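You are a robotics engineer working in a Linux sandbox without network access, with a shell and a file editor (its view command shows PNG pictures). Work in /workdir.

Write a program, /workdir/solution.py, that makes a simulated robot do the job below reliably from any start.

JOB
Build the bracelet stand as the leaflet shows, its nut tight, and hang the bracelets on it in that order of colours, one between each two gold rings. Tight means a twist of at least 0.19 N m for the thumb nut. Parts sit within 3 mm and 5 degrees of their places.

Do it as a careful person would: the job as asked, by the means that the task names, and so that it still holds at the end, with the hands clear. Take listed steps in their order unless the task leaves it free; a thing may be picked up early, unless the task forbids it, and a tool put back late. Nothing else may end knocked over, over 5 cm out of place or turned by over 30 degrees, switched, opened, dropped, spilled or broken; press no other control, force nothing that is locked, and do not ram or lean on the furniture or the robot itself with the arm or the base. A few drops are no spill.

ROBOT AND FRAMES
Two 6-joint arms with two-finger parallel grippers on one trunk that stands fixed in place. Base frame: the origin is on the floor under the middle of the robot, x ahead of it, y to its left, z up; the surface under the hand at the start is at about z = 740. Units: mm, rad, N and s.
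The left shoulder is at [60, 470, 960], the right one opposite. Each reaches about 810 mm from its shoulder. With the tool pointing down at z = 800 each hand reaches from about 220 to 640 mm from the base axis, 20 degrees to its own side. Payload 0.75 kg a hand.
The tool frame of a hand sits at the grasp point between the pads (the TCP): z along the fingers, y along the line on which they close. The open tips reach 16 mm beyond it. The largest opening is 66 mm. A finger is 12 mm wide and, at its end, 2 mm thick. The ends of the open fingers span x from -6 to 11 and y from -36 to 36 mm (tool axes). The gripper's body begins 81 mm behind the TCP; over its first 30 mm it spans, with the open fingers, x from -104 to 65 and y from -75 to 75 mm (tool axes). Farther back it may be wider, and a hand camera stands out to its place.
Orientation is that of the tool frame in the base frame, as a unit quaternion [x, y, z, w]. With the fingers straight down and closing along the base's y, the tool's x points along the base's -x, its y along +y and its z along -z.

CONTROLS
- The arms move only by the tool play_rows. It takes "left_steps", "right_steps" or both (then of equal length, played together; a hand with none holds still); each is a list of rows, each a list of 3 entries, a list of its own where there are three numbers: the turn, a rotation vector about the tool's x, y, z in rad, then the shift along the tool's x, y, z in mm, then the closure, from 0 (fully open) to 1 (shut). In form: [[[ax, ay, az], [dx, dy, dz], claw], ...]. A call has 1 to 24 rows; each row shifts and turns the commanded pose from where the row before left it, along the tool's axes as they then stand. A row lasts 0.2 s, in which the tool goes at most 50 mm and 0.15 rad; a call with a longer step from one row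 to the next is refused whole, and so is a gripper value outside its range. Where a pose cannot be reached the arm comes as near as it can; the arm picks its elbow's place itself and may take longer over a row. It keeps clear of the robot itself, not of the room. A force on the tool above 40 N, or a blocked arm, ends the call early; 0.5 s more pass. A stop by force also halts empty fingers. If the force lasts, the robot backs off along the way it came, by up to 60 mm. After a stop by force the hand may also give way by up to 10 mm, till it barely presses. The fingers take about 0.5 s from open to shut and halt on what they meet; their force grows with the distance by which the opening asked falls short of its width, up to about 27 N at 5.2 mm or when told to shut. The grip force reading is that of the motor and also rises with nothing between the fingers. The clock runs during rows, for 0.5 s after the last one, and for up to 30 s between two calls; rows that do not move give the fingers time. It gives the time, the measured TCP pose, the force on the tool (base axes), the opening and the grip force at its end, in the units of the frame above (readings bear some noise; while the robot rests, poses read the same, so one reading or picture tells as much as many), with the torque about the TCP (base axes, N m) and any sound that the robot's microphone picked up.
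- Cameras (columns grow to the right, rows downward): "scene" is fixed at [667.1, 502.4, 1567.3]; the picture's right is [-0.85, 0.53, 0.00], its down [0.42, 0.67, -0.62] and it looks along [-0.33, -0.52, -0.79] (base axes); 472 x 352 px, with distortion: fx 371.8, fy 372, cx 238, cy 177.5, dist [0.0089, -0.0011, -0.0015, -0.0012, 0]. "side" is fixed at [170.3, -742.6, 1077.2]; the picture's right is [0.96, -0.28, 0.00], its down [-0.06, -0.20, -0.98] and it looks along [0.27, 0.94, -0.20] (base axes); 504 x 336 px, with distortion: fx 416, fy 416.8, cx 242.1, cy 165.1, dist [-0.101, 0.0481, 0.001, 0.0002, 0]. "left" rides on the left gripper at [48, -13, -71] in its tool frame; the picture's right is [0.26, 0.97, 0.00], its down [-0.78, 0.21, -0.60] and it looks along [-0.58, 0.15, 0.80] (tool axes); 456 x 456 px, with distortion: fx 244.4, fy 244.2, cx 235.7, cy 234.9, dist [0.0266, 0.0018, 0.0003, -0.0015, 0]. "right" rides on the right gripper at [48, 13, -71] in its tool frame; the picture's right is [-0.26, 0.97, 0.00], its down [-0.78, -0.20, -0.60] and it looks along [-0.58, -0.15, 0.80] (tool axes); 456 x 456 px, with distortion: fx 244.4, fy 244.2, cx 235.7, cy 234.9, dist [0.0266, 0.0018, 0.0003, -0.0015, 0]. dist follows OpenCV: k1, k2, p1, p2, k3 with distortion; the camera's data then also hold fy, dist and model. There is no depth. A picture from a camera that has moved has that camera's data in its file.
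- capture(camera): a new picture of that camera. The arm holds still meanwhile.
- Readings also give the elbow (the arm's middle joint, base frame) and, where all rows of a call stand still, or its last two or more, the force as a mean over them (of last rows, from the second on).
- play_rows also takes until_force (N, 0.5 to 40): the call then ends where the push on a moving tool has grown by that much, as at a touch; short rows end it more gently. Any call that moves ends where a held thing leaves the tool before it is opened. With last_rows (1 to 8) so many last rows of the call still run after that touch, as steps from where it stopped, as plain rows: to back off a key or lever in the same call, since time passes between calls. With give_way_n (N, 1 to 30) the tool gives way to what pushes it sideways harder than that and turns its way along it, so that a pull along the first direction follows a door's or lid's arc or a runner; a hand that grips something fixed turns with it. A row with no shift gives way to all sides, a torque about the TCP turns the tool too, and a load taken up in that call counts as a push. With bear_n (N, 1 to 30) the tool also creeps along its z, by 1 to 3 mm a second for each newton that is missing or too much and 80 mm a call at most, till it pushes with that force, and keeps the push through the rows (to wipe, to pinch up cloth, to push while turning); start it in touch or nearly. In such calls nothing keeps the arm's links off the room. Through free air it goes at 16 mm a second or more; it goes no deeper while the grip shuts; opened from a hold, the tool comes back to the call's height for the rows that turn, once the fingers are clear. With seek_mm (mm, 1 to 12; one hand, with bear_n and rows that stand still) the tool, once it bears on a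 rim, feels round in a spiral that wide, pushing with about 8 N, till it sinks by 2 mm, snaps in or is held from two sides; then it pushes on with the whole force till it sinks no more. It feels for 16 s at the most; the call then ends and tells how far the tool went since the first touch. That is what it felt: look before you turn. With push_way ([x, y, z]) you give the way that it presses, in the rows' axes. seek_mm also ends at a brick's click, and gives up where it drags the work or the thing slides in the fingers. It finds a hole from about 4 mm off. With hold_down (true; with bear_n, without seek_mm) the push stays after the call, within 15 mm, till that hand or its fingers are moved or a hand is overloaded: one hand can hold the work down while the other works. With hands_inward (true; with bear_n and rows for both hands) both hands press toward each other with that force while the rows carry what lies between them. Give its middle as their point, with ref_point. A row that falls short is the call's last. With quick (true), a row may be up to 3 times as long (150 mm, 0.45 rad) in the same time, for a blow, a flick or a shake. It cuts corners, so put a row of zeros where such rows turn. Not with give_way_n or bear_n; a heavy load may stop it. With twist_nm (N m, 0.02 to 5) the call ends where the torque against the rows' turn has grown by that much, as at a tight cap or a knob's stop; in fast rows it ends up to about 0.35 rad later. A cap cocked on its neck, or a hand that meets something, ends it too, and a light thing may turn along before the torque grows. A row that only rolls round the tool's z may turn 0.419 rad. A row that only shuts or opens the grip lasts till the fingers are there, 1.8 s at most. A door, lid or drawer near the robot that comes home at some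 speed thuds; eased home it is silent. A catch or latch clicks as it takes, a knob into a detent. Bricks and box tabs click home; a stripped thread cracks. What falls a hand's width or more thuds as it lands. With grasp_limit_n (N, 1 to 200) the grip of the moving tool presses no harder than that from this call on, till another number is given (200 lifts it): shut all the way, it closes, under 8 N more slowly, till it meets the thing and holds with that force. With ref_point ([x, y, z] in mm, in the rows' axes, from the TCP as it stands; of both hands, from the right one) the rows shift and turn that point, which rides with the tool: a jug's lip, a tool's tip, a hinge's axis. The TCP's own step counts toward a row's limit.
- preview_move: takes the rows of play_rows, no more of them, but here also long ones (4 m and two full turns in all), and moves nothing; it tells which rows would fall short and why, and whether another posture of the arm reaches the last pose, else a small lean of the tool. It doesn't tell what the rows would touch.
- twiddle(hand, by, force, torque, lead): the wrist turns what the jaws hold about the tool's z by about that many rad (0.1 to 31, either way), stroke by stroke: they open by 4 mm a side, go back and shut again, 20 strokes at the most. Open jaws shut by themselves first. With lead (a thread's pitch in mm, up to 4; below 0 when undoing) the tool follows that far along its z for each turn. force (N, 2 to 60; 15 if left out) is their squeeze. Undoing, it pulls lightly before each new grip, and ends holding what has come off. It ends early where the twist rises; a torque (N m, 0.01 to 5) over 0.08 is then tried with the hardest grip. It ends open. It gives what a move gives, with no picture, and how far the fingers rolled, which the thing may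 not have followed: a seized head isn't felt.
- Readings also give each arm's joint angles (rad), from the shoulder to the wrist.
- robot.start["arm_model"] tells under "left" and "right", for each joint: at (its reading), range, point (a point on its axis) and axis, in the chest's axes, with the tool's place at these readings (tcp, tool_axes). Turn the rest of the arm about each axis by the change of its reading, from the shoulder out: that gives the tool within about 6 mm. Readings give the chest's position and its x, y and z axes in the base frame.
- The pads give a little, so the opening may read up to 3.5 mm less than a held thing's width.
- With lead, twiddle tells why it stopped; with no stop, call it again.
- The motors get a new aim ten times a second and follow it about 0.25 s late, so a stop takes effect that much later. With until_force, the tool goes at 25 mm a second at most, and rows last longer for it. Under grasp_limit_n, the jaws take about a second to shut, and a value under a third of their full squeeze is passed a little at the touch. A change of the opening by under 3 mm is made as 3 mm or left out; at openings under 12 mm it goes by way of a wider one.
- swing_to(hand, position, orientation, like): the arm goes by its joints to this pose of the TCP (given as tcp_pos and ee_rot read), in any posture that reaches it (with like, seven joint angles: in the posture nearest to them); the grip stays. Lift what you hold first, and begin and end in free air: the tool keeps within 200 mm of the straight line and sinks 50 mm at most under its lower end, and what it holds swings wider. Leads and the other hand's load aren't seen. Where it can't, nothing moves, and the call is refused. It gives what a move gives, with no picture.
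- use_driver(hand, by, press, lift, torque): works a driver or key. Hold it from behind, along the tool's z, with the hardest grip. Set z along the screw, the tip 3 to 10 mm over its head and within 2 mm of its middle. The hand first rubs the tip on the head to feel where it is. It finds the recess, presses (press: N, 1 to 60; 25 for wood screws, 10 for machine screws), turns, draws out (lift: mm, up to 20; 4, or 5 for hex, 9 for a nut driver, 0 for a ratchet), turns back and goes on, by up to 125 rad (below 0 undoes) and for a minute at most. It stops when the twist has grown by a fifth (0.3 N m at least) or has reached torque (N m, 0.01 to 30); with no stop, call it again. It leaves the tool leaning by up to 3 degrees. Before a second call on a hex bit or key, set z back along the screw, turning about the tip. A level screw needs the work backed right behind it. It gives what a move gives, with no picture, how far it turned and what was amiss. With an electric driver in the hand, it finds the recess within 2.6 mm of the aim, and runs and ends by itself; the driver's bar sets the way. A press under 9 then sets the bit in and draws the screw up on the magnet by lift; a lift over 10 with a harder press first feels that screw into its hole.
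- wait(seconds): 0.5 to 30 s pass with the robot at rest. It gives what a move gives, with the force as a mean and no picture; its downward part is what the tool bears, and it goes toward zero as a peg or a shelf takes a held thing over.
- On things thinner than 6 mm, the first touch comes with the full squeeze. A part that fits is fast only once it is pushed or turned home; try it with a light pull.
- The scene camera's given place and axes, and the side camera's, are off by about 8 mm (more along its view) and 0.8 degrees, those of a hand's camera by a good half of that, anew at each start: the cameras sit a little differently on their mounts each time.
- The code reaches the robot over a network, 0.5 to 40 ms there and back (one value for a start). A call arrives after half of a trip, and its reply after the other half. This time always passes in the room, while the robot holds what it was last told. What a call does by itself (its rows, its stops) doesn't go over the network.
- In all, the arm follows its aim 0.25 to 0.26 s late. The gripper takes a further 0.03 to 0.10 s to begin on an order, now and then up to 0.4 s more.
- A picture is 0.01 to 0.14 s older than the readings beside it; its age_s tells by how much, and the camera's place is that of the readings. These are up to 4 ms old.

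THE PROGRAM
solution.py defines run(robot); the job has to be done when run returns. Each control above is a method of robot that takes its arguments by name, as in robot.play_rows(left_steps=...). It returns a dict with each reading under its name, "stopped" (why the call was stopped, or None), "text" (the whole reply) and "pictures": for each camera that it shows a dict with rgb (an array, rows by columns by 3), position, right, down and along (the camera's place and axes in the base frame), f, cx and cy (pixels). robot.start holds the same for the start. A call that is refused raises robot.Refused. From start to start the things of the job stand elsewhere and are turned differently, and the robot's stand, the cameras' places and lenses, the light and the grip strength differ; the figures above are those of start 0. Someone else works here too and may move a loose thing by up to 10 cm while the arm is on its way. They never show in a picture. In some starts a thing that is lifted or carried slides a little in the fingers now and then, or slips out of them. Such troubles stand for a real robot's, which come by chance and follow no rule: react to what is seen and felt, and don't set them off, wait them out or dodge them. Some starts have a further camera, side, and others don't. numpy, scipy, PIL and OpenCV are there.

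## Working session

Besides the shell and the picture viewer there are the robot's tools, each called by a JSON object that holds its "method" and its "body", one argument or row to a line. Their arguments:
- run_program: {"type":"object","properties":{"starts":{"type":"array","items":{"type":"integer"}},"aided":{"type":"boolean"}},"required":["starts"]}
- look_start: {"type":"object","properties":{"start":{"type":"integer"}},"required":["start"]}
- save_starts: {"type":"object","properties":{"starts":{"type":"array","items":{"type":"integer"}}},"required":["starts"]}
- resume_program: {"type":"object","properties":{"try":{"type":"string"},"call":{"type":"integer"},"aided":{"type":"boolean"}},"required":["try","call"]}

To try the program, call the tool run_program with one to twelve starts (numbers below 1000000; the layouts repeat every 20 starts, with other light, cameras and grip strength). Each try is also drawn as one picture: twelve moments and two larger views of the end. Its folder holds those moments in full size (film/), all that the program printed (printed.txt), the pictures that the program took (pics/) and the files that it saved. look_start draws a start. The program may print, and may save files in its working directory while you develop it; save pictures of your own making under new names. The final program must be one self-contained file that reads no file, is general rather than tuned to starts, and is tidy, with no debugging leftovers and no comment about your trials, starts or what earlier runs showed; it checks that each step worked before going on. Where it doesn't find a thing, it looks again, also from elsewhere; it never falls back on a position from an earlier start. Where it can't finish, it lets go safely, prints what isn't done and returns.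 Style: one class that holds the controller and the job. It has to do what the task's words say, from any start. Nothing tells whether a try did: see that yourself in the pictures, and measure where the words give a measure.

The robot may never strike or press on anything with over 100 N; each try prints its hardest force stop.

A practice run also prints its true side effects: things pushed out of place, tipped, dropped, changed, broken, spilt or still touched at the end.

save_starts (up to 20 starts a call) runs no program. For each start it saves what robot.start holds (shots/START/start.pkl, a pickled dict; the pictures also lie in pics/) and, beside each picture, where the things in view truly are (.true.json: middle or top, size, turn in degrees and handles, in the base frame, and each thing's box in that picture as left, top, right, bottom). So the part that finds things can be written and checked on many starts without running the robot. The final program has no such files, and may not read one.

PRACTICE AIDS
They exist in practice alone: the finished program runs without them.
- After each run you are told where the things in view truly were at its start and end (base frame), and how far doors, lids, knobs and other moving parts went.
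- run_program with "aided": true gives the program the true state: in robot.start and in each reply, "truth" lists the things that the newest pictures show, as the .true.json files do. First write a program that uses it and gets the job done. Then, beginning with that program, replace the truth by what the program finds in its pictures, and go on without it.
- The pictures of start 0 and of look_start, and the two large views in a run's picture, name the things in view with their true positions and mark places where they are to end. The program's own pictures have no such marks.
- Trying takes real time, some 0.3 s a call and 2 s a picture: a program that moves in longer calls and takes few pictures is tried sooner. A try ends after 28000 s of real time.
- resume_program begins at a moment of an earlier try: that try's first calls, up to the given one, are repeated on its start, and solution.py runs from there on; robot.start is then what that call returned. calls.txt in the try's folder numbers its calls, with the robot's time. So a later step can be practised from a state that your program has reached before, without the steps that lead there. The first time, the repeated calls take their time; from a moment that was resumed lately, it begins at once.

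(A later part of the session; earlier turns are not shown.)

{"method": "run_program", "body": {
  "starts": [400,401,402,403,404,405,406,407,408,409,410,411]
}}

```text
start 400: the program ran to its end; ended at 1291 s after 763 calls; force stops 0; side effects: none; picture: runs/080_start400/film.png
truly, at the start (base frame, mm): square post middle [538.0, -175.0, 846.0], turned -90.0 degrees; square sleeve middle [461.0, 324.0, 760.0], turned 131.0 degrees; velvet bar middle [330.0, 35.0, 780.0], turned -90.0 degrees; bead bracelet middle [427.0, 230.0, 792.0], turned -171.0 degrees; bead bracelet middle [427.0, -210.0, 792.0], turned -171.0 degrees; bead bracelet middle [427.0, -110.0, 792.0], turned -171.0 degrees; bead bracelet middle [427.0, 280.0, 792.0], turned -171.0 degrees; bead bracelet middle [427.0, 180.0, 792.0], turned -171.0 degrees; bead bracelet middle [427.0, -160.0, 792.0], turned -171.0 degrees; thumb nut middle [535.0, 260.0, 760.0], turned 90.0 degrees; bracelet board middle [435.0, 35.0, 761.0], turned -90.0 degrees; marble foot middle [495.0, 35.0, 765.0], turned -90.0 degrees
truly, at the end (base frame, mm): square post middle [495.0, 35.0, 850.0], turned -90.0 degrees; square sleeve middle [495.0, 35.0, 786.0], turned 179.0 degrees; velvet bar middle [495.0, 35.0, 913.0], turned -90.0 degrees; bead bracelet middle [498.0, 138.0, 905.0], turned 0.0 degrees; bead bracelet middle [497.0, 106.0, 905.0], turned 179.0 degrees; bead bracelet middle [496.0, 74.0, 905.0], turned 180.0 degrees; bead bracelet middle [495.0, -3.0, 905.0], turned 179.0 degrees; bead bracelet middle [495.0, -35.0, 905.0], turned 180.0 degrees; bead bracelet middle [494.0, -69.0, 905.0], turned 0.0 degrees; thumb nut middle [495.0, 35.0, 941.0], turned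 144.0 degrees

start 401: the program ran to its end; ended at 1508 s after 875 calls; force stops 0; side effects: none; picture: runs/080_start401/film.png
truly, at the start (base frame, mm): square post middle [638.0, -175.0, 846.0], turned -90.0 degrees; square sleeve middle [370.0, 42.0, 748.0], turned 132.0 degrees; velvet bar middle [430.0, 35.0, 780.0], turned -90.0 degrees; bead bracelet middle [527.0, 230.0, 792.0], turned -178.0 degrees; bead bracelet middle [527.0, -210.0, 792.0], turned -178.0 degrees; bead bracelet middle [527.0, -110.0, 792.0], turned -178.0 degrees; bead bracelet middle [527.0, 280.0, 792.0], turned -178.0 degrees; bead bracelet middle [527.0, 180.0, 792.0], turned -178.0 degrees; bead bracelet middle [527.0, -160.0, 792.0], turned -178.0 degrees; thumb nut middle [631.0, 245.0, 760.0], turned -30.0 degrees; bracelet board middle [535.0, 35.0, 761.0], turned -90.0 degrees; marble foot middle [595.0, 35.0, 765.0], turned -90.0 degrees
truly, at the end (base frame, mm): square post middle [595.0, 35.0, 850.0], turned -91.0 degrees; square sleeve middle [594.0, 35.0, 786.0], turned 88.0 degrees; velvet bar middle [595.0, 35.0, 913.0], turned -92.0 degrees; bead bracelet middle [599.0, 139.0, 905.0], turned -1.0 degrees; bead bracelet middle [597.0, 106.0, 905.0], turned 178.0 degrees; bead bracelet middle [596.0, 74.0, 905.0], turned 178.0 degrees; bead bracelet middle [595.0, -4.0, 905.0], turned 178.0 degrees; bead bracelet middle [593.0, -34.0, 905.0], turned 179.0 degrees; bead bracelet middle [592.0, -69.0, 905.0], turned -2.0 degrees; thumb nut middle [595.0, 35.0, 941.0], turned 1.0 degrees

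start 402: the program ran to its end; ended at 1272 s after 768 calls; force stops 0; side effects: none; picture: runs/080_start402/film.png
truly, at the start (base frame, mm): square post middle [538.0, -175.0, 846.0], turned -90.0 degrees; square sleeve middle [390.0, 336.0, 756.0], turned -38.0 degrees; velvet bar middle [330.0, 35.0, 780.0], turned -90.0 degrees; bead bracelet middle [427.0, 230.0, 792.0], turned -173.0 degrees; bead bracelet middle [427.0, -210.0, 792.0], turned -173.0 degrees; bead bracelet middle [427.0, -110.0, 792.0], turned -173.0 degrees; bead bracelet middle [427.0, 280.0, 792.0], turned -173.0 degrees; bead bracelet middle [427.0, 180.0, 792.0], turned -173.0 degrees; bead bracelet middle [427.0, -160.0, 792.0], turned -173.0 degrees; thumb nut middle [550.0, 249.0, 760.0], turned 124.0 degrees; bracelet board middle [435.0, 35.0, 761.0], turned -90.0 degrees; marble foot middle [495.0, 35.0, 765.0], turned -90.0 degrees
truly, at the end (base frame, mm): square post middle [495.0, 35.0, 850.0], turned 179.0 degrees; square sleeve middle [495.0, 35.0, 786.0], turned 179.0 degrees; velvet bar middle [495.0, 35.0, 913.0], turned -89.0 degrees; bead bracelet middle [493.0, 139.0, 905.0], turned 2.0 degrees; bead bracelet middle [493.0, 106.0, 905.0], turned -178.0 degrees; bead bracelet middle [495.0, 74.0, 905.0], turned -178.0 degrees; bead bracelet middle [496.0, -3.0, 905.0], turned -179.0 degrees; bead bracelet middle [497.0, -36.0, 905.0], turned -179.0 degrees; bead bracelet middle [498.0, -68.0, 905.0], turned 2.0 degrees; thumb nut middle [495.0, 35.0, 941.0], turned 158.0 degrees

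start 403: the program ran to its end; ended at 1217 s after 696 calls; force stops 0; side effects: none; picture: runs/080_start403/film.png
truly, at the start (base frame, mm): square post middle [538.0, -175.0, 846.0], turned -90.0 degrees; square sleeve middle [521.0, 312.0, 760.0], turned 178.0 degrees; velvet bar middle [330.0, 35.0, 780.0], turned -90.0 degrees; bead bracelet middle [427.0, 230.0, 792.0], turned -172.0 degrees; bead bracelet middle [427.0, -210.0, 792.0], turned -172.0 degrees; bead bracelet middle [427.0, -110.0, 792.0], turned -172.0 degrees; bead bracelet middle [427.0, 280.0, 792.0], turned -172.0 degrees; bead bracelet middle [427.0, 180.0, 792.0], turned -172.0 degrees; bead bracelet middle [427.0, -160.0, 792.0], turned -172.0 degrees; thumb nut middle [535.0, 260.0, 760.0], turned 90.0 degrees; bracelet board middle [435.0, 35.0, 761.0], turned -90.0 degrees; marble foot middle [495.0, 35.0, 765.0], turned -90.0 degrees; bracelet stand leaflet middle [712.0, -48.0, 873.0], turned -84.0 degrees
truly, at the end (base frame, mm): square post middle [495.0, 35.0, 850.0], turned -90.0 degrees; square sleeve middle [495.0, 35.0, 786.0], turned -91.0 degrees; velvet bar middle [495.0, 35.0, 913.0], turned -90.0 degrees; bead bracelet middle [495.0, 138.0, 905.0], turned 1.0 degrees; bead bracelet middle [495.0, 106.0, 905.0], turned 180.0 degrees; bead bracelet middle [495.0, 73.0, 905.0], turned -179.0 degrees; bead bracelet middle [495.0, -3.0, 905.0], turned -180.0 degrees; bead bracelet middle [495.0, -37.0, 905.0], turned 180.0 degrees; bead bracelet middle [495.0, -68.0, 905.0], turned 1.0 degrees; thumb nut middle [495.0, 35.0, 941.0], turned 137.0 degrees

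start 404: the program ran to its end; ended at 1265 s after 723 calls; force stops 0; side effects: none; picture: runs/080_start404/film.png
truly, at the start (base frame, mm): square post middle [538.0, -175.0, 846.0], turned -90.0 degrees; square sleeve middle [600.0, 329.0, 748.0], turned -50.0 degrees; velvet bar middle [330.0, 35.0, 780.0], turned -90.0 degrees; bead bracelet middle [427.0, 230.0, 792.0], turned -178.0 degrees; bead bracelet middle [427.0, -210.0, 792.0], turned -178.0 degrees; bead bracelet middle [427.0, -110.0, 792.0], turned -178.0 degrees; bead bracelet middle [427.0, 280.0, 792.0], turned -178.0 degrees; bead bracelet middle [427.0, 180.0, 792.0], turned -178.0 degrees; bead bracelet middle [427.0, -160.0, 792.0], turned -178.0 degrees; thumb nut middle [527.0, 241.0, 760.0], turned -166.0 degrees; bracelet board middle [435.0, 35.0, 761.0], turned -90.0 degrees; marble foot middle [495.0, 35.0, 765.0], turned -90.0 degrees; bracelet stand leaflet middle [733.0, 9.0, 873.0], turned -101.0 degrees
truly, at the end (base frame, mm): square post middle [495.0, 35.0, 850.0], turned -90.0 degrees; square sleeve middle [495.0, 35.0, 786.0], turned -91.0 degrees; velvet bar middle [495.0, 35.0, 913.0], turned -90.0 degrees; bead bracelet middle [496.0, 139.0, 905.0], turned 0.0 degrees; bead bracelet middle [497.0, 107.0, 905.0], turned -179.0 degrees; bead bracelet middle [496.0, 74.0, 905.0], turned 180.0 degrees; bead bracelet middle [495.0, -4.0, 905.0], turned 180.0 degrees; bead bracelet middle [495.0, -37.0, 905.0], turned 180.0 degrees; bead bracelet middle [495.0, -69.0, 905.0], turned -1.0 degrees; thumb nut middle [495.0, 35.0, 941.0], turned -108.0 degrees

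start 405: the program ran to its end; ended at 2100 s after 1024 calls; force stops 0; side effects: none; picture: runs/080_start405/film.png
truly, at the start (base frame, mm): square post middle [638.0, -175.0, 846.0], turned -90.0 degrees; square sleeve middle [564.0, 356.0, 748.0], turned 64.0 degrees; velvet bar middle [430.0, 35.0, 780.0], turned -90.0 degrees; bead bracelet middle [527.0, 230.0, 792.0], turned -178.0 degrees; bead bracelet middle [527.0, -210.0, 792.0], turned -178.0 degrees; bead bracelet middle [527.0, -110.0, 792.0], turned -178.0 degrees; bead bracelet middle [527.0, 280.0, 792.0], turned -178.0 degrees; bead bracelet middle [527.0, 180.0, 792.0], turned -178.0 degrees; bead bracelet middle [527.0, -160.0, 792.0], turned -178.0 degrees; thumb nut middle [635.0, 260.0, 760.0], turned 90.0 degrees; bracelet board middle [535.0, 35.0, 761.0], turned -90.0 degrees; marble foot middle [595.0, 35.0, 765.0], turned -90.0 degrees
truly, at the end (base frame, mm): square post middle [595.0, 35.0, 850.0], turned -90.0 degrees; square sleeve middle [595.0, 35.0, 786.0], turned 179.0 degrees; velvet bar middle [595.0, 35.0, 913.0], turned -91.0 degrees; bead bracelet middle [597.0, 139.0, 905.0], turned -1.0 degrees; bead bracelet middle [598.0, 107.0, 905.0], turned 179.0 degrees; bead bracelet middle [596.0, 75.0, 905.0], turned 179.0 degrees; bead bracelet middle [596.0, -3.0, 905.0], turned 179.0 degrees; bead bracelet middle [594.0, -36.0, 905.0], turned 179.0 degrees; bead bracelet middle [595.0, -68.0, 905.0], turned 0.0 degrees; thumb nut middle [595.0, 35.0, 941.0], turned 129.0 degrees
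Mishap: the sleeve does not go in.
Mishap: there is no free way.
Mishap: there is no free way.
Mishap: there is no free way.
Mishap: there is no free way.
Mishap: there is no free way.
Mishap: there is no free way.
Not done: the fingers slip on the nut before its twist reads 0.19 N m.

start 406: the program ran to its end; ended at 1564 s after 855 calls; force stops 0; side effects: none; picture: runs/080_start406/film.png
truly, at the start (base frame, mm): square post middle [538.0, -125.0, 846.0], turned -90.0 degrees; square sleeve middle [586.0, -31.0, 755.0], turned -93.0 degrees; velvet bar middle [330.0, 85.0, 780.0], turned -90.0 degrees; bead bracelet middle [427.0, 280.0, 792.0], turned 179.0 degrees; bead bracelet middle [427.0, -160.0, 792.0], turned 179.0 degrees; bead bracelet middle [427.0, -60.0, 792.0], turned 179.0 degrees; bead bracelet middle [427.0, 330.0, 792.0], turned 179.0 degrees; bead bracelet middle [427.0, 230.0, 792.0], turned 179.0 degrees; bead bracelet middle [427.0, -110.0, 792.0], turned 179.0 degrees; thumb nut middle [535.0, 310.0, 760.0], turned 90.0 degrees; bracelet board middle [435.0, 85.0, 761.0], turned -90.0 degrees; marble foot middle [495.0, 85.0, 765.0], turned -90.0 degrees; bracelet stand leaflet middle [719.0, 97.0, 873.0], turned -90.0 degrees
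truly, at the end (base frame, mm): square post middle [495.0, 85.0, 850.0], turned -90.0 degrees; square sleeve middle [495.0, 85.0, 786.0], turned -2.0 degrees; velvet bar middle [495.0, 85.0, 913.0], turned -91.0 degrees; bead bracelet middle [499.0, 188.0, 905.0], turned -1.0 degrees; bead bracelet middle [496.0, 156.0, 905.0], turned 180.0 degrees; bead bracelet middle [496.0, 123.0, 905.0], turned 0.0 degrees; bead bracelet middle [495.0, 46.0, 905.0], turned -1.0 degrees; bead bracelet middle [495.0, 14.0, 905.0], turned -2.0 degrees; bead bracelet middle [496.0, -19.0, 904.0], turned 0.0 degrees; thumb nut middle [495.0, 85.0, 941.0], turned 137.0 degrees; oil vial middle [445.0, -595.0, 774.0], turned -90.0 degrees; bracelet board middle [435.0, 85.0, 761.0], turned -90.0 degrees; polish bottle middle [545.0, -560.0, 781.0], turned -90.0 degrees; marble foot middle [495.0, 85.0, 765.0], turned -90.0 degrees

start 407: the program ran to its end; ended at 1246 s after 712 calls; force stops 0; side effects: none; picture: runs/080_start407/film.png
truly, at the start (base frame, mm): square post middle [588.0, -125.0, 846.0], turned -90.0 degrees; square sleeve middle [634.0, 311.0, 756.0], turned -90.0 degrees; velvet bar middle [380.0, 85.0, 780.0], turned -90.0 degrees; bead bracelet middle [477.0, 280.0, 792.0], turned -173.0 degrees; bead bracelet middle [477.0, -160.0, 792.0], turned -173.0 degrees; bead bracelet middle [477.0, -60.0, 792.0], turned -173.0 degrees; bead bracelet middle [477.0, 330.0, 792.0], turned -173.0 degrees; bead bracelet middle [477.0, 230.0, 792.0], turned -173.0 degrees; bead bracelet middle [477.0, -110.0, 792.0], turned -173.0 degrees; thumb nut middle [578.0, 330.0, 760.0], turned 36.0 degrees; bracelet board middle [485.0, 85.0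, 761.0], turned -90.0 degrees; marble foot middle [545.0, 85.0, 765.0], turned -90.0 degrees
truly, at the end (base frame, mm): square post middle [545.0, 85.0, 850.0], turned -91.0 degrees; square sleeve middle [545.0, 85.0, 786.0], turned 179.0 degrees; velvet bar middle [545.0, 85.0, 913.0], turned -91.0 degrees; bead bracelet middle [547.0, 189.0, 905.0], turned -1.0 degrees; bead bracelet middle [546.0, 158.0, 905.0], turned 180.0 degrees; bead bracelet middle [546.0, 125.0, 905.0], turned 0.0 degrees; bead bracelet middle [546.0, 48.0, 905.0], turned 179.0 degrees; bead bracelet middle [544.0, 14.0, 905.0], turned 180.0 degrees; bead bracelet middle [544.0, -18.0, 905.0], turned -1.0 degrees; thumb nut middle [545.0, 85.0, 941.0], turned 58.0 degrees; oil vial middle [495.0, -595.0, 774.0], turned -90.0 degrees; bracelet board middle [485.0, 85.0, 761.0], turned -90.0 degrees

start 408: the program ran to its end; ended at 1318 s after 774 calls; force stops 0; side effects: none; picture: runs/080_start408/film.png
truly, at the start (base frame, mm): square post middle [538.0, -175.0, 846.0], turned -90.0 degrees; square sleeve middle [576.0, 343.0, 754.0], turned 151.0 degrees; velvet bar middle [330.0, 35.0, 780.0], turned -90.0 degrees; bead bracelet middle [427.0, 230.0, 792.0], turned -174.0 degrees; bead bracelet middle [427.0, -210.0, 792.0], turned -174.0 degrees; bead bracelet middle [427.0, -110.0, 792.0], turned -174.0 degrees; bead bracelet middle [427.0, 280.0, 792.0], turned -174.0 degrees; bead bracelet middle [427.0, 180.0, 792.0], turned -174.0 degrees; bead bracelet middle [427.0, -160.0, 792.0], turned -174.0 degrees; thumb nut middle [535.0, 260.0, 760.0], turned 90.0 degrees; bracelet board middle [435.0, 35.0, 761.0], turned -90.0 degrees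; marble foot middle [495.0, 35.0, 765.0], turned -90.0 degrees; bracelet stand leaflet middle [731.0, 43.0, 873.0], turned -95.0 degrees
truly, at the end (base frame, mm): square post middle [494.0, 35.0, 850.0], turned -91.0 degrees; square sleeve middle [494.0, 35.0, 786.0], turned 89.0 degrees; velvet bar middle [494.0, 35.0, 913.0], turned -92.0 degrees; bead bracelet middle [499.0, 139.0, 905.0], turned -3.0 degrees; bead bracelet middle [496.0, 106.0, 905.0], turned 179.0 degrees; bead bracelet middle [496.0, 73.0, 905.0], turned 180.0 degrees; bead bracelet middle [493.0, -3.0, 905.0], turned 179.0 degrees; bead bracelet middle [493.0, -36.0, 905.0], turned 179.0 degrees; bead bracelet middle [492.0, -70.0, 905.0], turned -3.0 degrees; thumb nut middle [494.0, 35.0, 941.0], turned 140.0 degrees

start 409: the program ran to its end; ended at 1439 s after 847 calls; force stops 0; side effects: none; picture: runs/080_start409/film.png
truly, at the start (base frame, mm): square post middle [588.0, -175.0, 846.0], turned -90.0 degrees; square sleeve middle [463.0, 138.0, 760.0], turned 78.0 degrees; velvet bar middle [380.0, 35.0, 780.0], turned -90.0 degrees; bead bracelet middle [477.0, 230.0, 792.0], turned -175.0 degrees; bead bracelet middle [477.0, -210.0, 792.0], turned -175.0 degrees; bead bracelet middle [477.0, -110.0, 792.0], turned -175.0 degrees; bead bracelet middle [477.0, 280.0, 792.0], turned -175.0 degrees; bead bracelet middle [477.0, 180.0, 792.0], turned -175.0 degrees; bead bracelet middle [477.0, -160.0, 792.0], turned -175.0 degrees; thumb nut middle [572.0, 267.0, 760.0], turned -85.0 degrees; bracelet board middle [485.0, 35.0, 761.0], turned -90.0 degrees; marble foot middle [545.0, 35.0, 765.0], turned -90.0 degrees
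truly, at the end (base frame, mm): square post middle [545.0, 35.0, 850.0], turned -91.0 degrees; square sleeve middle [545.0, 35.0, 786.0], turned -92.0 degrees; velvet bar middle [545.0, 35.0, 913.0], turned -91.0 degrees; bead bracelet middle [548.0, 137.0, 905.0], turned -1.0 degrees; bead bracelet middle [547.0, 106.0, 905.0], turned 179.0 degrees; bead bracelet middle [546.0, 73.0, 905.0], turned 179.0 degrees; bead bracelet middle [544.0, -4.0, 905.0], turned 179.0 degrees; bead bracelet middle [543.0, -36.0, 905.0], turned 179.0 degrees; bead bracelet middle [543.0, -69.0, 905.0], turned -1.0 degrees; thumb nut middle [545.0, 35.0, 941.0], turned -52.0 degrees

start 410: the program ran to its end; ended at 1355 s after 740 calls; force stops 0; side effects: none; picture: runs/080_start410/film.png
truly, at the start (base frame, mm): square post middle [538.0, -175.0, 846.0], turned -90.0 degrees; square sleeve middle [523.0, -130.0, 760.0], turned -167.0 degrees; velvet bar middle [330.0, 35.0, 780.0], turned -90.0 degrees; bead bracelet middle [427.0, 230.0, 792.0], turned -90.0 degrees; bead bracelet middle [427.0, -210.0, 792.0], turned -91.0 degrees; bead bracelet middle [427.0, -110.0, 792.0], turned -91.0 degrees; bead bracelet middle [427.0, 280.0, 792.0], turned -90.0 degrees; bead bracelet middle [427.0, 180.0, 792.0], turned -90.0 degrees; bead bracelet middle [427.0, -160.0, 792.0], turned -91.0 degrees; thumb nut middle [543.0, 244.0, 760.0], turned 48.0 degrees; bracelet board middle [435.0, 35.0, 761.0], turned -90.0 degrees; marble foot middle [495.0, 35.0, 765.0], turned -90.0 degrees
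truly, at the end (base frame, mm): square post middle [495.0, 35.0, 850.0], turned -91.0 degrees; square sleeve middle [495.0, 35.0, 786.0], turned 178.0 degrees; velvet bar middle [495.0, 35.0, 913.0], turned -91.0 degrees; bead bracelet middle [499.0, 138.0, 905.0], turned -2.0 degrees; bead bracelet middle [497.0, 105.0, 905.0], turned 178.0 degrees; bead bracelet middle [496.0, 75.0, 905.0], turned 179.0 degrees; bead bracelet middle [494.0, -4.0, 905.0], turned 179.0 degrees; bead bracelet middle [493.0, -35.0, 905.0], turned 179.0 degrees; bead bracelet middle [495.0, -69.0, 905.0], turned -1.0 degrees; thumb nut middle [495.0, 35.0, 941.0], turned 97.0 degrees; oil vial middle [445.0, -645.0, 774.0], turned -90.0 degrees

start 411: the program ran to its end; ended at 1173 s after 683 calls; force stops 0; side effects: none; picture: runs/080_start411/film.png
truly, at the start (base frame, mm): square post middle [538.0, -175.0, 846.0], turned -90.0 degrees; square sleeve middle [427.0, 324.0, 760.0], turned -13.0 degrees; velvet bar middle [330.0, 35.0, 780.0], turned -90.0 degrees; bead bracelet middle [427.0, 230.0, 792.0], turned -171.0 degrees; bead bracelet middle [427.0, -210.0, 792.0], turned -171.0 degrees; bead bracelet middle [427.0, -110.0, 792.0], turned -171.0 degrees; bead bracelet middle [427.0, 280.0, 792.0], turned -171.0 degrees; bead bracelet middle [427.0, 180.0, 792.0], turned -171.0 degrees; bead bracelet middle [427.0, -160.0, 792.0], turned -171.0 degrees; thumb nut middle [546.0, 260.0, 760.0], turned -81.0 degrees; bracelet board middle [435.0, 35.0, 761.0], turned -90.0 degrees; marble foot middle [495.0, 35.0, 765.0], turned -90.0 degrees; bracelet stand leaflet middle [732.0, 117.0, 873.0], turned -84.0 degrees
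truly, at the end (base frame, mm): square post middle [495.0, 35.0, 850.0], turned -91.0 degrees; square sleeve middle [495.0, 35.0, 786.0], turned 89.0 degrees; velvet bar middle [495.0, 35.0, 913.0], turned -91.0 degrees; bead bracelet middle [497.0, 139.0, 905.0], turned -2.0 degrees; bead bracelet middle [497.0, 107.0, 905.0], turned 180.0 degrees; bead bracelet middle [496.0, 74.0, 905.0], turned 180.0 degrees; bead bracelet middle [495.0, -4.0, 905.0], turned 179.0 degrees; bead bracelet middle [494.0, -35.0, 905.0], turned 179.0 degrees; bead bracelet middle [494.0, -69.0, 905.0], turned -2.0 degrees; thumb nut middle [495.0, 35.0, 941.0], turned -33.0 degrees; oil vial middle [445.0, -645.0, 774.0], turned -90.0 degrees
```

```bash
cd /workdir; cat runs/080_start405/printed.txt; wc -l runs/080_start405/calls.txt; grep -n -i "twiddle\|refus\|swing" runs/080_start405/calls.txt | cut -c1-220 | head -60
```

```text
Mishap: the sleeve does not go in.
Mishap: there is no free way.
Mishap: there is no free way.
Mishap: there is no free way.
Mishap: there is no free way.
Mishap: there is no free way.
Mishap: there is no free way.
Not done: the fingers slip on the nut before its twist reads 0.19 N m.
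1024 runs/080_start405/calls.txt
```

View /workdir/runs/080_start405/film.png

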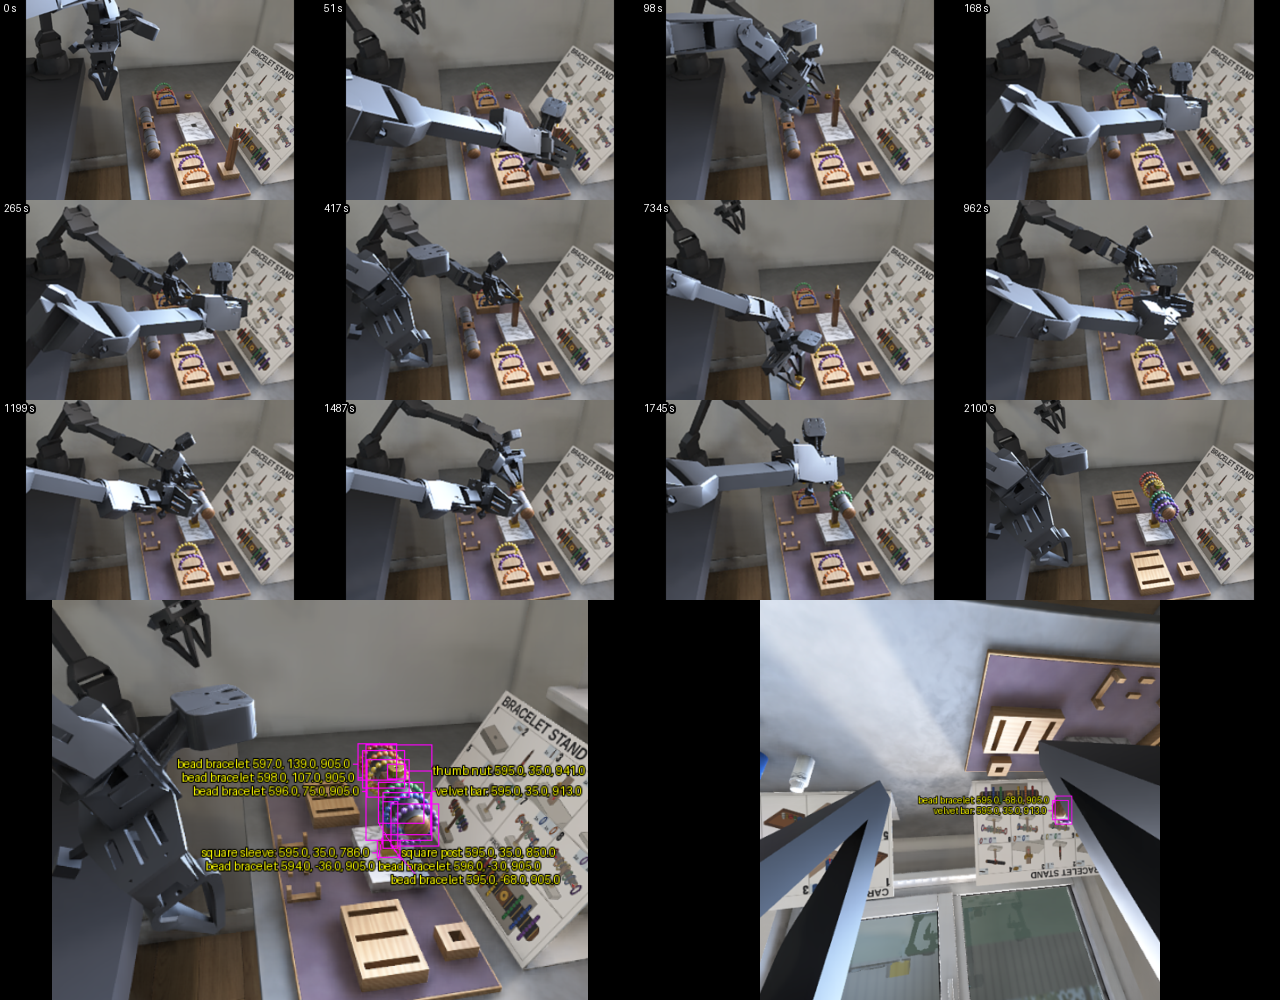

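```bash
cd /workdir && wc -l src/*; grep -n "    def \|^def \|^class " src/c_core.py src/e_hands.py src/f_job.py src/d_find.py
```

```text
   535 src/a_geometry.py
   295 src/b_pictures.py
   580 src/c_core.py
   266 src/d_find.py
   244 src/e_hands.py
   405 src/f_job.py
  2325 total
src/c_core.py:40:def lost(name, how='is not where it should be'):
src/c_core.py:47:class StandBuilder:
src/c_core.py:50:    def __init__(self, robot):
src/c_core.py:74:    def add(self, name, value, covariance, parent=None, thing=None):
src/c_core.py:86:    def memory(self):
src/c_core.py:91:    def recall(self, memory):
src/c_core.py:95:    def read_pose(self, hand):
src/c_core.py:99:    def read_joints(self, hand):
src/c_core.py:102:    def width(self, hand):
src/c_core.py:105:    def joint_error(self, hand, q):
src/c_core.py:109:    def joints(self, hand):
src/c_core.py:114:    def where(self, name):
src/c_core.py:122:    def sensitivity(self, name):
src/c_core.py:136:    def relative(self, name, base):
src/c_core.py:142:    def attach(self, name, parent):
src/c_core.py:149:    def loosen(self, name, covariance):
src/c_core.py:152:    def fade(self, name, kept, rest, play):
src/c_core.py:163:    def update(self, rows, information, gradient):
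src/c_core.py:174:    def held(self, hand):
src/c_core.py:177:    def arm(self, hand, q=None, opening=None):
src/c_core.py:187:    def screen(self, name, camera, margin=0.3):
src/c_core.py:196:    def visible_contour(self, picture, name, at):
src/c_core.py:208:    def fit(self, picture, name, slack, searches=1):
src/c_core.py:230:    def track(self, picture, name, slack=0, least=0.42):
src/c_core.py:240:    def take_in(self, picture, name, fit, slack=0):
src/c_core.py:248:        def misfit(doubt):
src/c_core.py:251:        def surprise(doubt):
src/c_core.py:264:    def find_fingers(self, picture):
src/c_core.py:287:    def capture(self, camera):
src/c_core.py:291:    def leeway(self, name, shift):
src/c_core.py:299:    def look(self, hand, *names, slack=1.):
src/c_core.py:329:    def play(self, hand, rows, **options):
src/c_core.py:353:    def check_grips(self):
src/c_core.py:361:    def shake_up(self, hand):
src/c_core.py:365:    def lag_terms(self, hand, q, way):
src/c_core.py:369:    def lag_at(self, hand, q, way):
src/c_core.py:373:    def follow(self, hand, path, free=True, **options):
src/c_core.py:402:    def learn_lag(self, hand, q, way, error, distance):
src/c_core.py:416:    def eased(steps):
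src/c_core.py:422:    def trace(self, hand, tools, **options):
src/c_core.py:433:    def move(self, hand, *goals, step=10., **options):
src/c_core.py:442:    def set_opening(self, hand, opening):
src/c_core.py:446:    def obstacles(self, hand, but=(), postures=(None,)):
src/c_core.py:461:    def gaps(self, hand, q, solids, opening=None):
src/c_core.py:466:    def room(self, hand, q, solids):
src/c_core.py:474:    def margins(self, hand, q, solids, wary):
src/c_core.py:483:    def route(self, nodes, margins, least):
src/c_core.py:490:        def clear(a, b):
src/c_core.py:514:    def travel(self, hand, goal):
src/c_core.py:537:    def park(self, hand):
src/c_core.py:542:    def viewpoint(self, hand, target, heading, dip, distance, but=(), others=()):
src/c_core.py:573:    def view(self, hand, *sight, **options):
src/e_hands.py:4:    def merit(self, hand, tools, opening, solids):
src/e_hands.py:19:    def best_turn(self, hand, name, tool, width):
src/e_hands.py:25:        def rate(turned):
src/e_hands.py:31:    def best_taking(self, name, at, prospects, lift=45, postures=(), leans=(0,)):
src/e_hands.py:53:    def prospects(self, name, hands=HANDS):
src/e_hands.py:60:    def tool_for(self, name, at):
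src/e_hands.py:64:    def course_tool(self, name, turned, planned, at):
src/e_hands.py:70:    def offset(self, name, at):
src/e_hands.py:74:    def progress(self, name):
src/e_hands.py:85:    def watch(self, name, slack=0.5, hands=HANDS):
src/e_hands.py:91:    def close_in(self, hand, name, goal, within=1.5):
src/e_hands.py:100:    def take(self, hand, name, way):
src/e_hands.py:102:        def ready(distance=0):
src/e_hands.py:124:    def release(self, hand, name, onto):
src/e_hands.py:130:    def withdraw(self, hand):
src/e_hands.py:136:    def pick_up(self, name):
src/e_hands.py:157:    def hand_over(self, name):
src/e_hands.py:183:    def flattest(self, name):
src/e_hands.py:189:    def free_places(self, name, stances, solids):
src/e_hands.py:198:    def put_down(self, name, stances):
src/e_hands.py:224:    def fetch(self, name):
src/f_job.py:4:    def enters(self, hand, name, goal, free):
src/f_job.py:11:    def hover(self, hand, name, tool, mouth):
src/f_job.py:28:    def insert(self, hand, name, tool, mouth):
src/f_job.py:32:        def above(height, aside=(0, 0)):
src/f_job.py:52:    def observe(self, hand, name, tools):
src/f_job.py:63:    def bring(self, name):
src/f_job.py:82:    def lower(self, name):
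src/f_job.py:101:    def seated(self, name):
src/f_job.py:104:    def mount(self, name):
src/f_job.py:112:    def settle(self, name):
src/f_job.py:126:    def start_nut(self, name):
src/f_job.py:139:    def nut_tool(self, yaw, pitch):
src/f_job.py:143:    def attend_nut(self):
src/f_job.py:172:    def swing(self, hand, yaw, pitch, step=7.5, **options):
src/f_job.py:180:    def grip_nut(self, hand, yaw, pitch):
src/f_job.py:191:    def let_nut_go(self, hand):
src/f_job.py:195:    def stroke(self, hand, first, last, pitch):
src/f_job.py:207:    def tighten(self, name):
src/f_job.py:235:    def look_over(self, *names):
src/f_job.py:242:    def askew(self):
src/f_job.py:249:    def straighten(self):
src/f_job.py:266:    def misplaced(self, name):
src/f_job.py:271:    def thread(self, name):
src/f_job.py:292:    def hang(self, name):
src/f_job.py:299:    def faults(self):
src/f_job.py:309:    def check(self, _):
src/f_job.py:324:    def clear_off(self):
src/f_job.py:336:    def recover(self, missing):
src/f_job.py:355:    def persist(self, step, name):
src/f_job.py:374:    def let_go(self):
src/f_job.py:388:    def work(self):
src/d_find.py:4:    def discover(self, pictures, name, parent, guesses, least):
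src/d_find.py:29:    def find_base(self, name, near):
src/d_find.py:45:    def shown(self, picture, points):
src/d_find.py:52:    def gold_spots(self, picture):
src/d_find.py:72:    def last_place(self, name):
src/d_find.py:76:    def spot(self, picture, name, reach=np.inf, least=0.45):
src/d_find.py:90:    def scan(self, x, y):
src/d_find.py:101:    def keepsake(self, picture, label):
src/d_find.py:119:    def look_round(self, target, distance, sights):
src/d_find.py:131:    def usual_places(self, name):
src/d_find.py:142:    def colouring(self, picture, name, at):
src/d_find.py:148:    def plausible(self, pictures, name, at):
src/d_find.py:159:    def candidates(self, pictures, name, place, scatter):
src/d_find.py:164:    def glimpse(self, name, place):
src/d_find.py:176:    def confirm(self, name, at):
src/d_find.py:186:    def search(self, name):
src/d_find.py:199:    def refit(self, name):
src/d_find.py:212:    def inspect(self, name):
src/d_find.py:222:    def slot_colour(self, slot):
src/d_find.py:230:    def survey(self, _):
```

```bash
cd /workdir && cat src/f_job.py
```

```text
    # ------------------------------------------------------------ the steps

    def enters(self, hand, name, goal, free):
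        """Moves the tool to a pose, unless its part is in its mate. Tells whether it then is."""
        if not self.progress(name):
            self.move(hand, goal, step=3, free=free)
            self.watch(name)
        return self.progress(name)

    def hover(self, hand, name, tool, mouth):
        """Centres a held part just above the mouth of its mate, lifting it off whatever holds it up
        on the way there. Tells whether it has gone in meanwhile."""
        clear = 8
        for tries in range(8):
            for height, free in ((clear, not self.touching[hand]), (3.5, True)):
                if self.enters(hand, name, tool(raised(mouth, height)), free):
                    self.say('CAUGHT', name, self.P(name, ONTO[name]))
                    return True
            *aside, height = self.offset(name, mouth)
            self.touching[hand] = held_up = height > 9
            if not held_up and (norm(aside) < 1.3 or tries > 2):
                return False
            clear = height + 8 if held_up else 8
            self.say('HELD UP' if held_up else 'ASIDE', name, self.P(name, ONTO[name]))
        raise RuntimeError(f'the {name} is held up')

    def insert(self, hand, name, tool, mouth):
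        """Feels a held part into its mate with light, circling touches. At the mouth they meet.

        As the wrist gives, the part creeps the way the fingers point, so it starts a bit short."""
        def above(height, aside=(0, 0)):
            return tool(pose((*aside, height)) @ mouth)

        aside = -0.6 * above(0)[:2, 2]
        for _ in range(10):
            if self.hover(hand, name, tool, mouth):
                return
            self.say('HOVER', name, self.P(name, ONTO[name]), aside)
            spiral = [above(2.5 - 0.4 * k, aside + 0.12 * k * turn(0, 0, 0.9 * k)[0, :2])
                      for k in range(17)]
            self.trace(hand, spiral + [above(-5, aside)], free=False)
            self.watch(name)
            self.say('PECK', name, self.P(name, ONTO[name]))
            offset = self.offset(name, mouth)
            if offset[2] < -2 and self.enters(hand, name, above(-5 - ENTERED[name]), False):
                return
            self.say('NOT IN', name, self.P(name, ONTO[name]))
            aside = np.clip((aside - offset[:2]) / 2, -2, 2) + self.random.normal(size=2) * 0.3
        raise RuntimeError(f'the {name} does not go in')

    def observe(self, hand, name, tools):
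        """Has the free hand watch from the side where a part meets its mate, clear of the poses
        through which the working hand will go."""
        _, target, widest, dip, distance = MOUTHS[name]
        heading = SIDE[hand] * np.clip(90 + SIDE[hand] * yaw_of(tools[0], 2), 20, widest)
        if not self.view(OTHER[hand], apply(self.where(ONTO[name]), target), heading, dip, distance,
                         but=(name, 'post', 'bar'), others=tools):
            self.park(OTHER[hand])
            self.say('NO OBSERVER')
        self.say('OBSERVER', self.where(OTHER[hand])[:3, 3], self.where(OTHER[hand])[:3, 2] * 10)

    def bring(self, name):
        """Fetches a part and starts it onto its mate, while the free hand watches from the side.

        Gives the hand, and the function for the tool's poses."""
        hand, tool = self.fetch(name)
        course, mouth = COURSES[name], MOUTHS[name][0]
        started = self.progress(name)
        if not started:
            self.travel(hand, tool(course[0]))
            self.look(hand, name, slack=3)
        self.observe(hand, name, [tool(at) for at in course[mouth:] + course[:mouth]])
        self.watch(name, slack=3)
        if not started:
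            for at in course[1:mouth]:
                self.move(hand, tool(at), step=5)
                self.watch(name)
            self.insert(hand, name, tool, course[mouth])
        return hand, tool

    def lower(self, name):
        """Takes a part down its course to its seat, and lets it go there."""
        hand, tool = self.bring(name)
        seat = COURSES[name][-1]
        for at in COURSES[name][self.progress(name):-1]:
            self.move(hand, tool(at), step=5, free=False)
            self.watch(name)
        for push in (1, 2, 3, 3):
            self.move(hand, tool(raised(seat, -push)), step=4, free=False)
            self.watch(name)
            self.say('SEAT', name, self.P(name, ONTO[name]))
            if self.offset(name, seat)[2] < 2:
                break
        self.release(hand, name, ONTO[name])
        self.watch(name)
        self.withdraw(hand)
        self.watch(name)
        self.say('LEFT', name, self.P(name, ONTO[name]))

    def seated(self, name):
        return self.parent[name] not in HANDS and norm(self.offset(name, COURSES[name][-1])) < 3.5

    def mount(self, name):
        """Puts the post into the foot, or the sleeve or the bar onto the post."""
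        if not self.seated(name):
            self.lower(name)
        if not self.seated(name):
            raise lost(name)
        self.settle(name)

    def settle(self, name):
        """From now on a part is known to be in its seat, but for the play of the joints."""
        rest = COURSES[name][-1]
        self.add(name, rest, POST_PLAY if name == 'post' else spread(0.4, 1), ONTO[name])
        if name == 'post':
            self.seats = {'post': (rest, POST_PLAY)}
        if name == 'bar':
            lever = adjoint(inverse(rest))
            self.seats = {'bar': (self.seats['post'][0] @ rest, lever @ POST_PLAY @ lever.T),
                          'post': (inverse(rest), spread((0.5, 0.5, 0.1), (0.1, 0.1, 2)))}
            self.attach('sleeve', 'foot')
            self.add('bar', *self.seats['bar'], 'foot')
            self.add('post', *self.seats['post'], 'bar')

    def start_nut(self, name):
        """Sets the nut on its stud and gives it a first turn."""
        hand, tool = self.bring(name)
        tools = [tool(pose((0, 0, 32.5)) @ spun(-70 * share)) for share in self.eased(9)]
        self.trace(hand, tools, free=False)
        self.watch(name)
        self.release(hand, name, 'bar')
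        self.withdraw(hand)
        self.watch(name)
        self.say('LEFT', name, self.P(name, ONTO[name]))
        if not self.progress(name):
            raise lost(name)

    def nut_tool(self, yaw, pitch):
        """The tool pose with the fingertips a little past the middle of the nut on its stud."""
        return pose(self.where('nut')[:3, 3]) @ pinching((0, 0, 4), yaw, pitch) @ pose((0, 0, 5.5))

    def attend_nut(self):
        """Puts the hand that can turn farthest round the nut, and has the other watch.

        Gives that hand, the first and the last yaw of its clockwise stroke, and its pitch."""
        strokes = []
        for hand, pitch in product(HANDS, (50, 56, 62)):
            solids, first = self.obstacles(hand, but=('nut', 'post'), postures=()), None
            for yaw in range(130, -131, -5):
                tools = [self.nut_tool(yaw + 5, pitch), self.nut_tool(yaw, pitch)]
                too_far = any(stretch(hand, tool) > EASY_STRETCH for tool in tools)
                if too_far or self.merit(hand, tools, 44, solids) < 3:
                    first = None
                else:
                    first = yaw + 5 if first is None else first
                    strokes.append((hand, first, yaw, pitch))
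        if not strokes:
            raise RuntimeError('no hand can get at the nut')
        hand, first, last, pitch = max(strokes, key=lambda s: min(s[1] - s[2], 115) - s[3] / 2)
        self.say('STROKE', hand, first, last, pitch)
        tools = [self.nut_tool(first + (last - first) * share, pitch)
                 for share in (0.5, 0, 0.25, 0.75, 1)]
        self.observe(hand, 'nut', tools)
        self.set_opening(hand, 44)
        self.travel(hand, behind(tools[0], 40))
        for distance in (20, 0):
            self.watch('nut')
            self.move(hand, behind(self.nut_tool((first + last) / 2, pitch), distance), step=6)
        return hand, first, last, pitch

    def swing(self, hand, yaw, pitch, step=7.5, **options):
        """Turns a hand about the nut, by up to step degrees to a row."""
        along = self.where(hand)[:3, 2]
        now = np.array([np.arctan2(along[1], along[0]), np.arccos(-along[2])]) / DEG
        way = (yaw, pitch) - now
        tools = [self.nut_tool(*now + way * share) for share in self.eased(norm(way) / step)]
        self.trace(hand, tools, **options)

    def grip_nut(self, hand, yaw, pitch):
        """Swings the open fingers round the nut to a yaw, and shuts them."""
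        height = max(self.value['nut'][2, 3] - 0.2, NUT_SEAT)
        self.add('nut', pose((0, 0, height)), spread((0.6, 0.6, 0.3), 1), 'bar')
        self.swing(hand, yaw, pitch)
        self.look(OTHER[hand], 'nut', slack=0.5)
        self.close_in(hand, 'nut', lambda: self.nut_tool(yaw, pitch))
        self.set_opening(hand, 0)
        if self.width(hand) < 15:
            raise lost('nut')

    def let_nut_go(self, hand):
        self.set_opening(hand, 44)
        self.shake_up(hand)

    def stroke(self, hand, first, last, pitch):
        """Grips the nut, turns it and lets it go. Tells whether it withstood a tight twist."""
        self.grip_nut(hand, first, pitch)
        try:
            self.swing(hand, last, pitch, (first - last) / 15, free=False, twist_nm=TIGHT)
        except RuntimeError as stop:
            if 'torque grew' not in str(stop) and 'left the tool' not in str(stop):
                raise
        reached = 'torque grew' in str(self.reading['stopped'])
        self.let_nut_go(hand)
        return reached

    def tighten(self, name):
        """Runs the nut down in long strokes, then turns it in short, slow ones till it has twice
        withstood the twist that is asked for, or the fingers can do no more."""
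        if self.parent[name] in HANDS or not self.progress(name):
            self.start_nut(name)
        self.attach(name, 'bar')
        hand, first, last, pitch = self.attend_nut()
        middle, slow, withstood = (first + last) / 2, 0, 0
        for _ in range(3000 // (first - last) + 18):
            down = self.value[name][2, 3] < NUT_SEAT + 0.6
            yaws = np.clip((first, last), middle - 30, middle + 30) if down else (first, last)
            reached = self.stroke(hand, *yaws, pitch)
            withstood += reached and self.value[name][2, 3] < NUT_SEAT + 1
            slow += down
            self.say('stroke', reached, slow, self.P(name, 'bar')[2], self.P('bar', 'foot')[5], self.P('foot', 'board')[5], self.T())
            if withstood == 2 or slow == 18:
                break
        else:
            raise RuntimeError('the nut does not go down')
        if not withstood:
            print(f'Not done: the fingers slip on the nut before its twist reads {TIGHT} N m.')
        self.withdraw(hand)
        self.loosen('foot', FOOT_PLAY)
        self.look_over()
        self.say('FOOT', self.P('foot', 'board'), round(self.askew(), 2), self.P('bar', 'foot'), self.T())
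        if self.askew() > 0.6:
            self.straighten()

    def look_over(self, *names):
        """Looks at the whole stand from both sides. Tells for each what was found."""
        target = apply(self.where('bar'), corners(10, 110, 30))
        for hand in HANDS:
            self.view(hand, target, -45 * SIDE[hand], 25, 260, but=self.shapes)
        return [self.look(hand, *names, slack=2) for hand in HANDS]

    def askew(self):
        """How far the stand leans or is twisted within the play of its joints, as the share of the
        tolerance that this takes up at the outer bays."""
        bays = [(0, y, 0) for y in BAYS.values()]
        shifts = apply(self.value['bar'], bays) - apply(self.seats['bar'][0], bays)
        return norm(shifts, axis=1).max() / TOLERANCE[0]

    def straighten(self):
        """Takes the stand by its nut and sets it upright and square on its foot."""
        hand, first, last, pitch = self.attend_nut()
        for _ in range(3):
            self.watch('nut')
            self.say('ASKEW', round(self.askew(), 2), self.P('bar', 'foot'), self.T())
            if self.askew() < 0.6:
                break
            self.grip_nut(hand, (first + last) / 2, pitch)
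            for _ in range(3):
                self.watch('nut')
                if self.askew() > 0.35:
                    upright = self.where('foot') @ self.seats['bar'][0]
                    self.move(hand, upright @ self.relative(hand, 'bar')[0], step=2, free=False)
            self.let_nut_go(hand)
        self.withdraw(hand)

    def misplaced(self, name):
        """How far a bracelet is off the middle of its bay, or off square, in tolerances."""
        skew = np.arccos(min(abs(self.relative(name, 'bar')[0][1, 1]), 1)) / DEG
        return max(np.divide((norm(self.offset(name, COURSES[name][-1])), skew), TOLERANCE))

    def thread(self, name):
        """Leads a bracelet along the bar to its bay, and lets it down there."""
        hand, tool = self.fetch(name)
        course = COURSES[name]
        started = self.progress(name)
        if not started:
            self.travel(hand, tool(course[0]))
        low = raised(course[-1], 1.5)
        for at in course[max(started, 1):-1] + [low]:
            self.look(hand, name, slack=2)
            self.move(hand, tool(at), step=5)
        self.close_in(hand, name, lambda: tool(low), within=1)
        self.release(hand, name, 'bar')
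        self.withdraw(hand)
        seen = self.look(hand, name, slack=3)[name]
        self.say('HUNG', name, seen, self.offset(name, course[-1]), self.skew(name), self.P('bar', 'foot')[5], self.T(name))
        if not seen:
            raise lost(name)
        if norm(self.offset(name, course[-1])) > 8:
            raise RuntimeError(f'the {name} bracelet does not hang in its bay')

    def hang(self, name):
        """Hangs a bracelet in its bay, and takes it again if it is not in the middle of it."""
        for _ in range(3):
            self.thread(name)
            if self.misplaced(name) < 0.75:
                return

    def faults(self):
        """The parts of the finished stand that are out of place."""
        looks = self.look_over(*BAYS)
        for name in BAYS:
            if all(found[name] is False for found in looks):
                raise lost(name)
        self.say('CHECK', self.P('bar', 'foot'), [(self.offset(name, COURSES[name][-1]).round(1).tolist(), self.skew(name)) for name in BAYS])
        errors = {**{name: self.misplaced(name) for name in BAYS}, 'bar': self.askew()}
        return [name for name, error in errors.items() if error > 0.9]

    def check(self, _):
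        """Puts right what has shifted on the finished stand."""
        faults = self.faults()
        for _ in range(2):
            for name in faults:
                if name in BAYS:
                    self.thread(name)
                else:
                    self.straighten()
            faults = faults and self.faults()
        if faults:
            print(f'Not done: these are not quite in their places: {", ".join(faults)}.')

    # ------------------------------------------------------------ seeing it through

    def clear_off(self):
        """Opens the empty hands, draws them back from whatever is near, and parks them."""
        empty = [hand for hand in HANDS if not self.held(hand)]
        for hand in empty:
            self.set_opening(hand, max(self.opening[hand], self.width(hand) + 20))
            if self.room(hand, self.joints(hand), self.obstacles(hand)) < 15:
                with suppress(RuntimeError):
                    self.withdraw(hand)
        for hand in empty:
            with suppress(RuntimeError):
                self.park(hand)

    def recover(self, missing):
        """Takes stock after a mishap: of what the hands hold, and of the missing thing, if any.

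        A part is let go, to be taken afresh, if it gives trouble again while on its mate, or the
        same trouble three times in a row."""
        repeats = [str(trouble) for trouble in self.troubles[-3:]].count(str(self.troubles[-1]))
        self.clear_off()
        for hand in HANDS:
            for name in self.held(hand):
                self.look(hand, name, slack=3)
                self.refit(name)
                if repeats == 3 or len(self.troubles) > 1 and self.progress(name):
                    self.let_go()
                    missing = name
        if missing in ('board', 'foot'):
            self.find_base(missing, self.value[missing])
        elif missing and self.parent[missing] not in HANDS:
            self.search(missing)

    def persist(self, step, name):
        """Tries a step till it has worked, with a new look at things after each mishap."""
        self.troubles = []
        while len(self.troubles) < 8:
            try:
                if self.troubles:
                    self.recover(getattr(self.troubles[-1], 'missing', None))
                for part in self.done + [name]:
                    if part in COURSES and part not in self.shapes:
                        self.search(part)
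                step(name)
                return
            except Exception as trouble:
                print(f'Mishap: {trouble}.')
                self.troubles.append(trouble)
                self.say('TROUBLE', name, trouble, [f.name + ':' + str(f.lineno) for f in traceback.extract_tb(trouble.__traceback__)][1:])
                self.mark(f'trouble_{name}{len(self.troubles)}')
        raise RuntimeError(self.troubles[-1])

    def let_go(self):
        """Empties the hands without dropping anything, and takes them clear."""
        for _, hand in product(range(3), HANDS):
            for name in self.held(hand):
                with suppress(RuntimeError):
                    if self.progress(name):
                        self.release(hand, name, ONTO[name])
                    else:
                        self.clear_off()
                        if not self.put_down(name, SYMMETRIES[name]):
                            self.put_down(name, [self.flattest(name)])
        with suppress(RuntimeError):
            self.clear_off()

    def work(self):
        """Does the job in the leaflet's order."""
        steps = [(self.survey, 'board', 'finding the parts'),
                 (self.mount, 'post', 'putting the post into the foot'),
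                 (self.mount, 'sleeve', 'sliding the sleeve down the post'),
                 (self.mount, 'bar', 'setting the bar on the post'),
                 (self.tighten, 'nut', 'screwing the nut tight'),
                 *[(self.hang, name, f'hanging the {name} bracelet') for name in BAYS],
                 (self.check, 'foot', 'looking the stand over')]
        try:
            for step, name, _ in steps[len(self.done):]:
                self.persist(step, name)
                self.done.append(name)
                self.mark(name)
        except RuntimeError as trouble:
            left = ', '.join(words for _, _, words in steps[len(self.done):])
            print(f'Stopped: {trouble}. Not done: {left}.')
        self.let_go()
```

```bash
cd /workdir && head -3 runs/080_start405/calls.txt | cut -c1-400; ls runs/080_start405; cat dev/rp.py | head -60
```

```text
1 0.0 s capture
2 0.2 s capture
3 0.5 s capture
calls.txt
film
film.png
pics
printed.txt
solution.py
from core import *
import json,sys
from PIL import Image
def load(run,f):
    j=json.load(open('/workdir/runs/%s/pics/%s.json'%(run,f))); j['rgb']=np.array(Image.open('/workdir/runs/%s/pics/%s.png'%(run,f)).convert('RGB')); return j
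def feed(b,st,run,f,calls=1):
    h=f.split('_')[1]; pic=load(run,f)
    m0=inverse(pose(st[h+'_tcp_pos'],Rotation.from_quat(st[h+'_ee_rot']).as_matrix()))@camera_pose(st['pictures'][h])
    q=joint_angles(h,camera_pose(pic)@inverse(m0)); before=b.read_joints(h)
    b.reading[h+'_joint angles']=np.insert(q*JOINT_SIGNS[h],2,0)
    if calls:
        kept=0.95*np.exp(-norm(q-before)/0.5); b.fade(h+' sway',kept,None,SWAY); b.loosen(h+' zero',SWAY*(1-kept**2)*.02)
        for name,seat in b.seats.items(): b.fade(name,0.8**calls,*seat)
    b.capture=lambda c:dict(pic,camera=h+' camera'); b.fits=[]; return h
if __name__=='__main__':
  st=pickle.load(open('/workdir/runs/059_start101/start.pkl','rb'))
  for seed in range(4):
    b,pic=restore('/workdir/runs/059_start101/p106.pkl'); b.random=np.random.default_rng(seed); b.flush=lambda:0; ims=[]
    for f,slack,calls in (('290_left',3,1),('294_left',3,3),('297_left',3,0),('298_right',3,2),('300_left',.5,1),('301_right',.5,0),('303_left',.5,1),('304_right',.5,0)):
        h=feed(b,st,'058_start101',f,calls); b.look(h,'nut',slack=slack)
        print(f,b.P('nut','bar')[:3],b.P('nut','left')[:3],b.P('bar','foot')[:3],' '.join('%s:%.2f/%d/%.0f'%(n,f.share,f.count,getattr(f,'surprise',0)) for n,f in b.fits if f))
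        ims.append(cv2.resize(overlay(b,b.picture,b.fits),(456,456),interpolation=cv2.INTER_AREA))
    print()
    cv2.imwrite('/workdir/v/a%d.png'%seed,np.vstack([np.hstack(ims[:4]),np.hstack(ims[4:])])[...,::-1])
```

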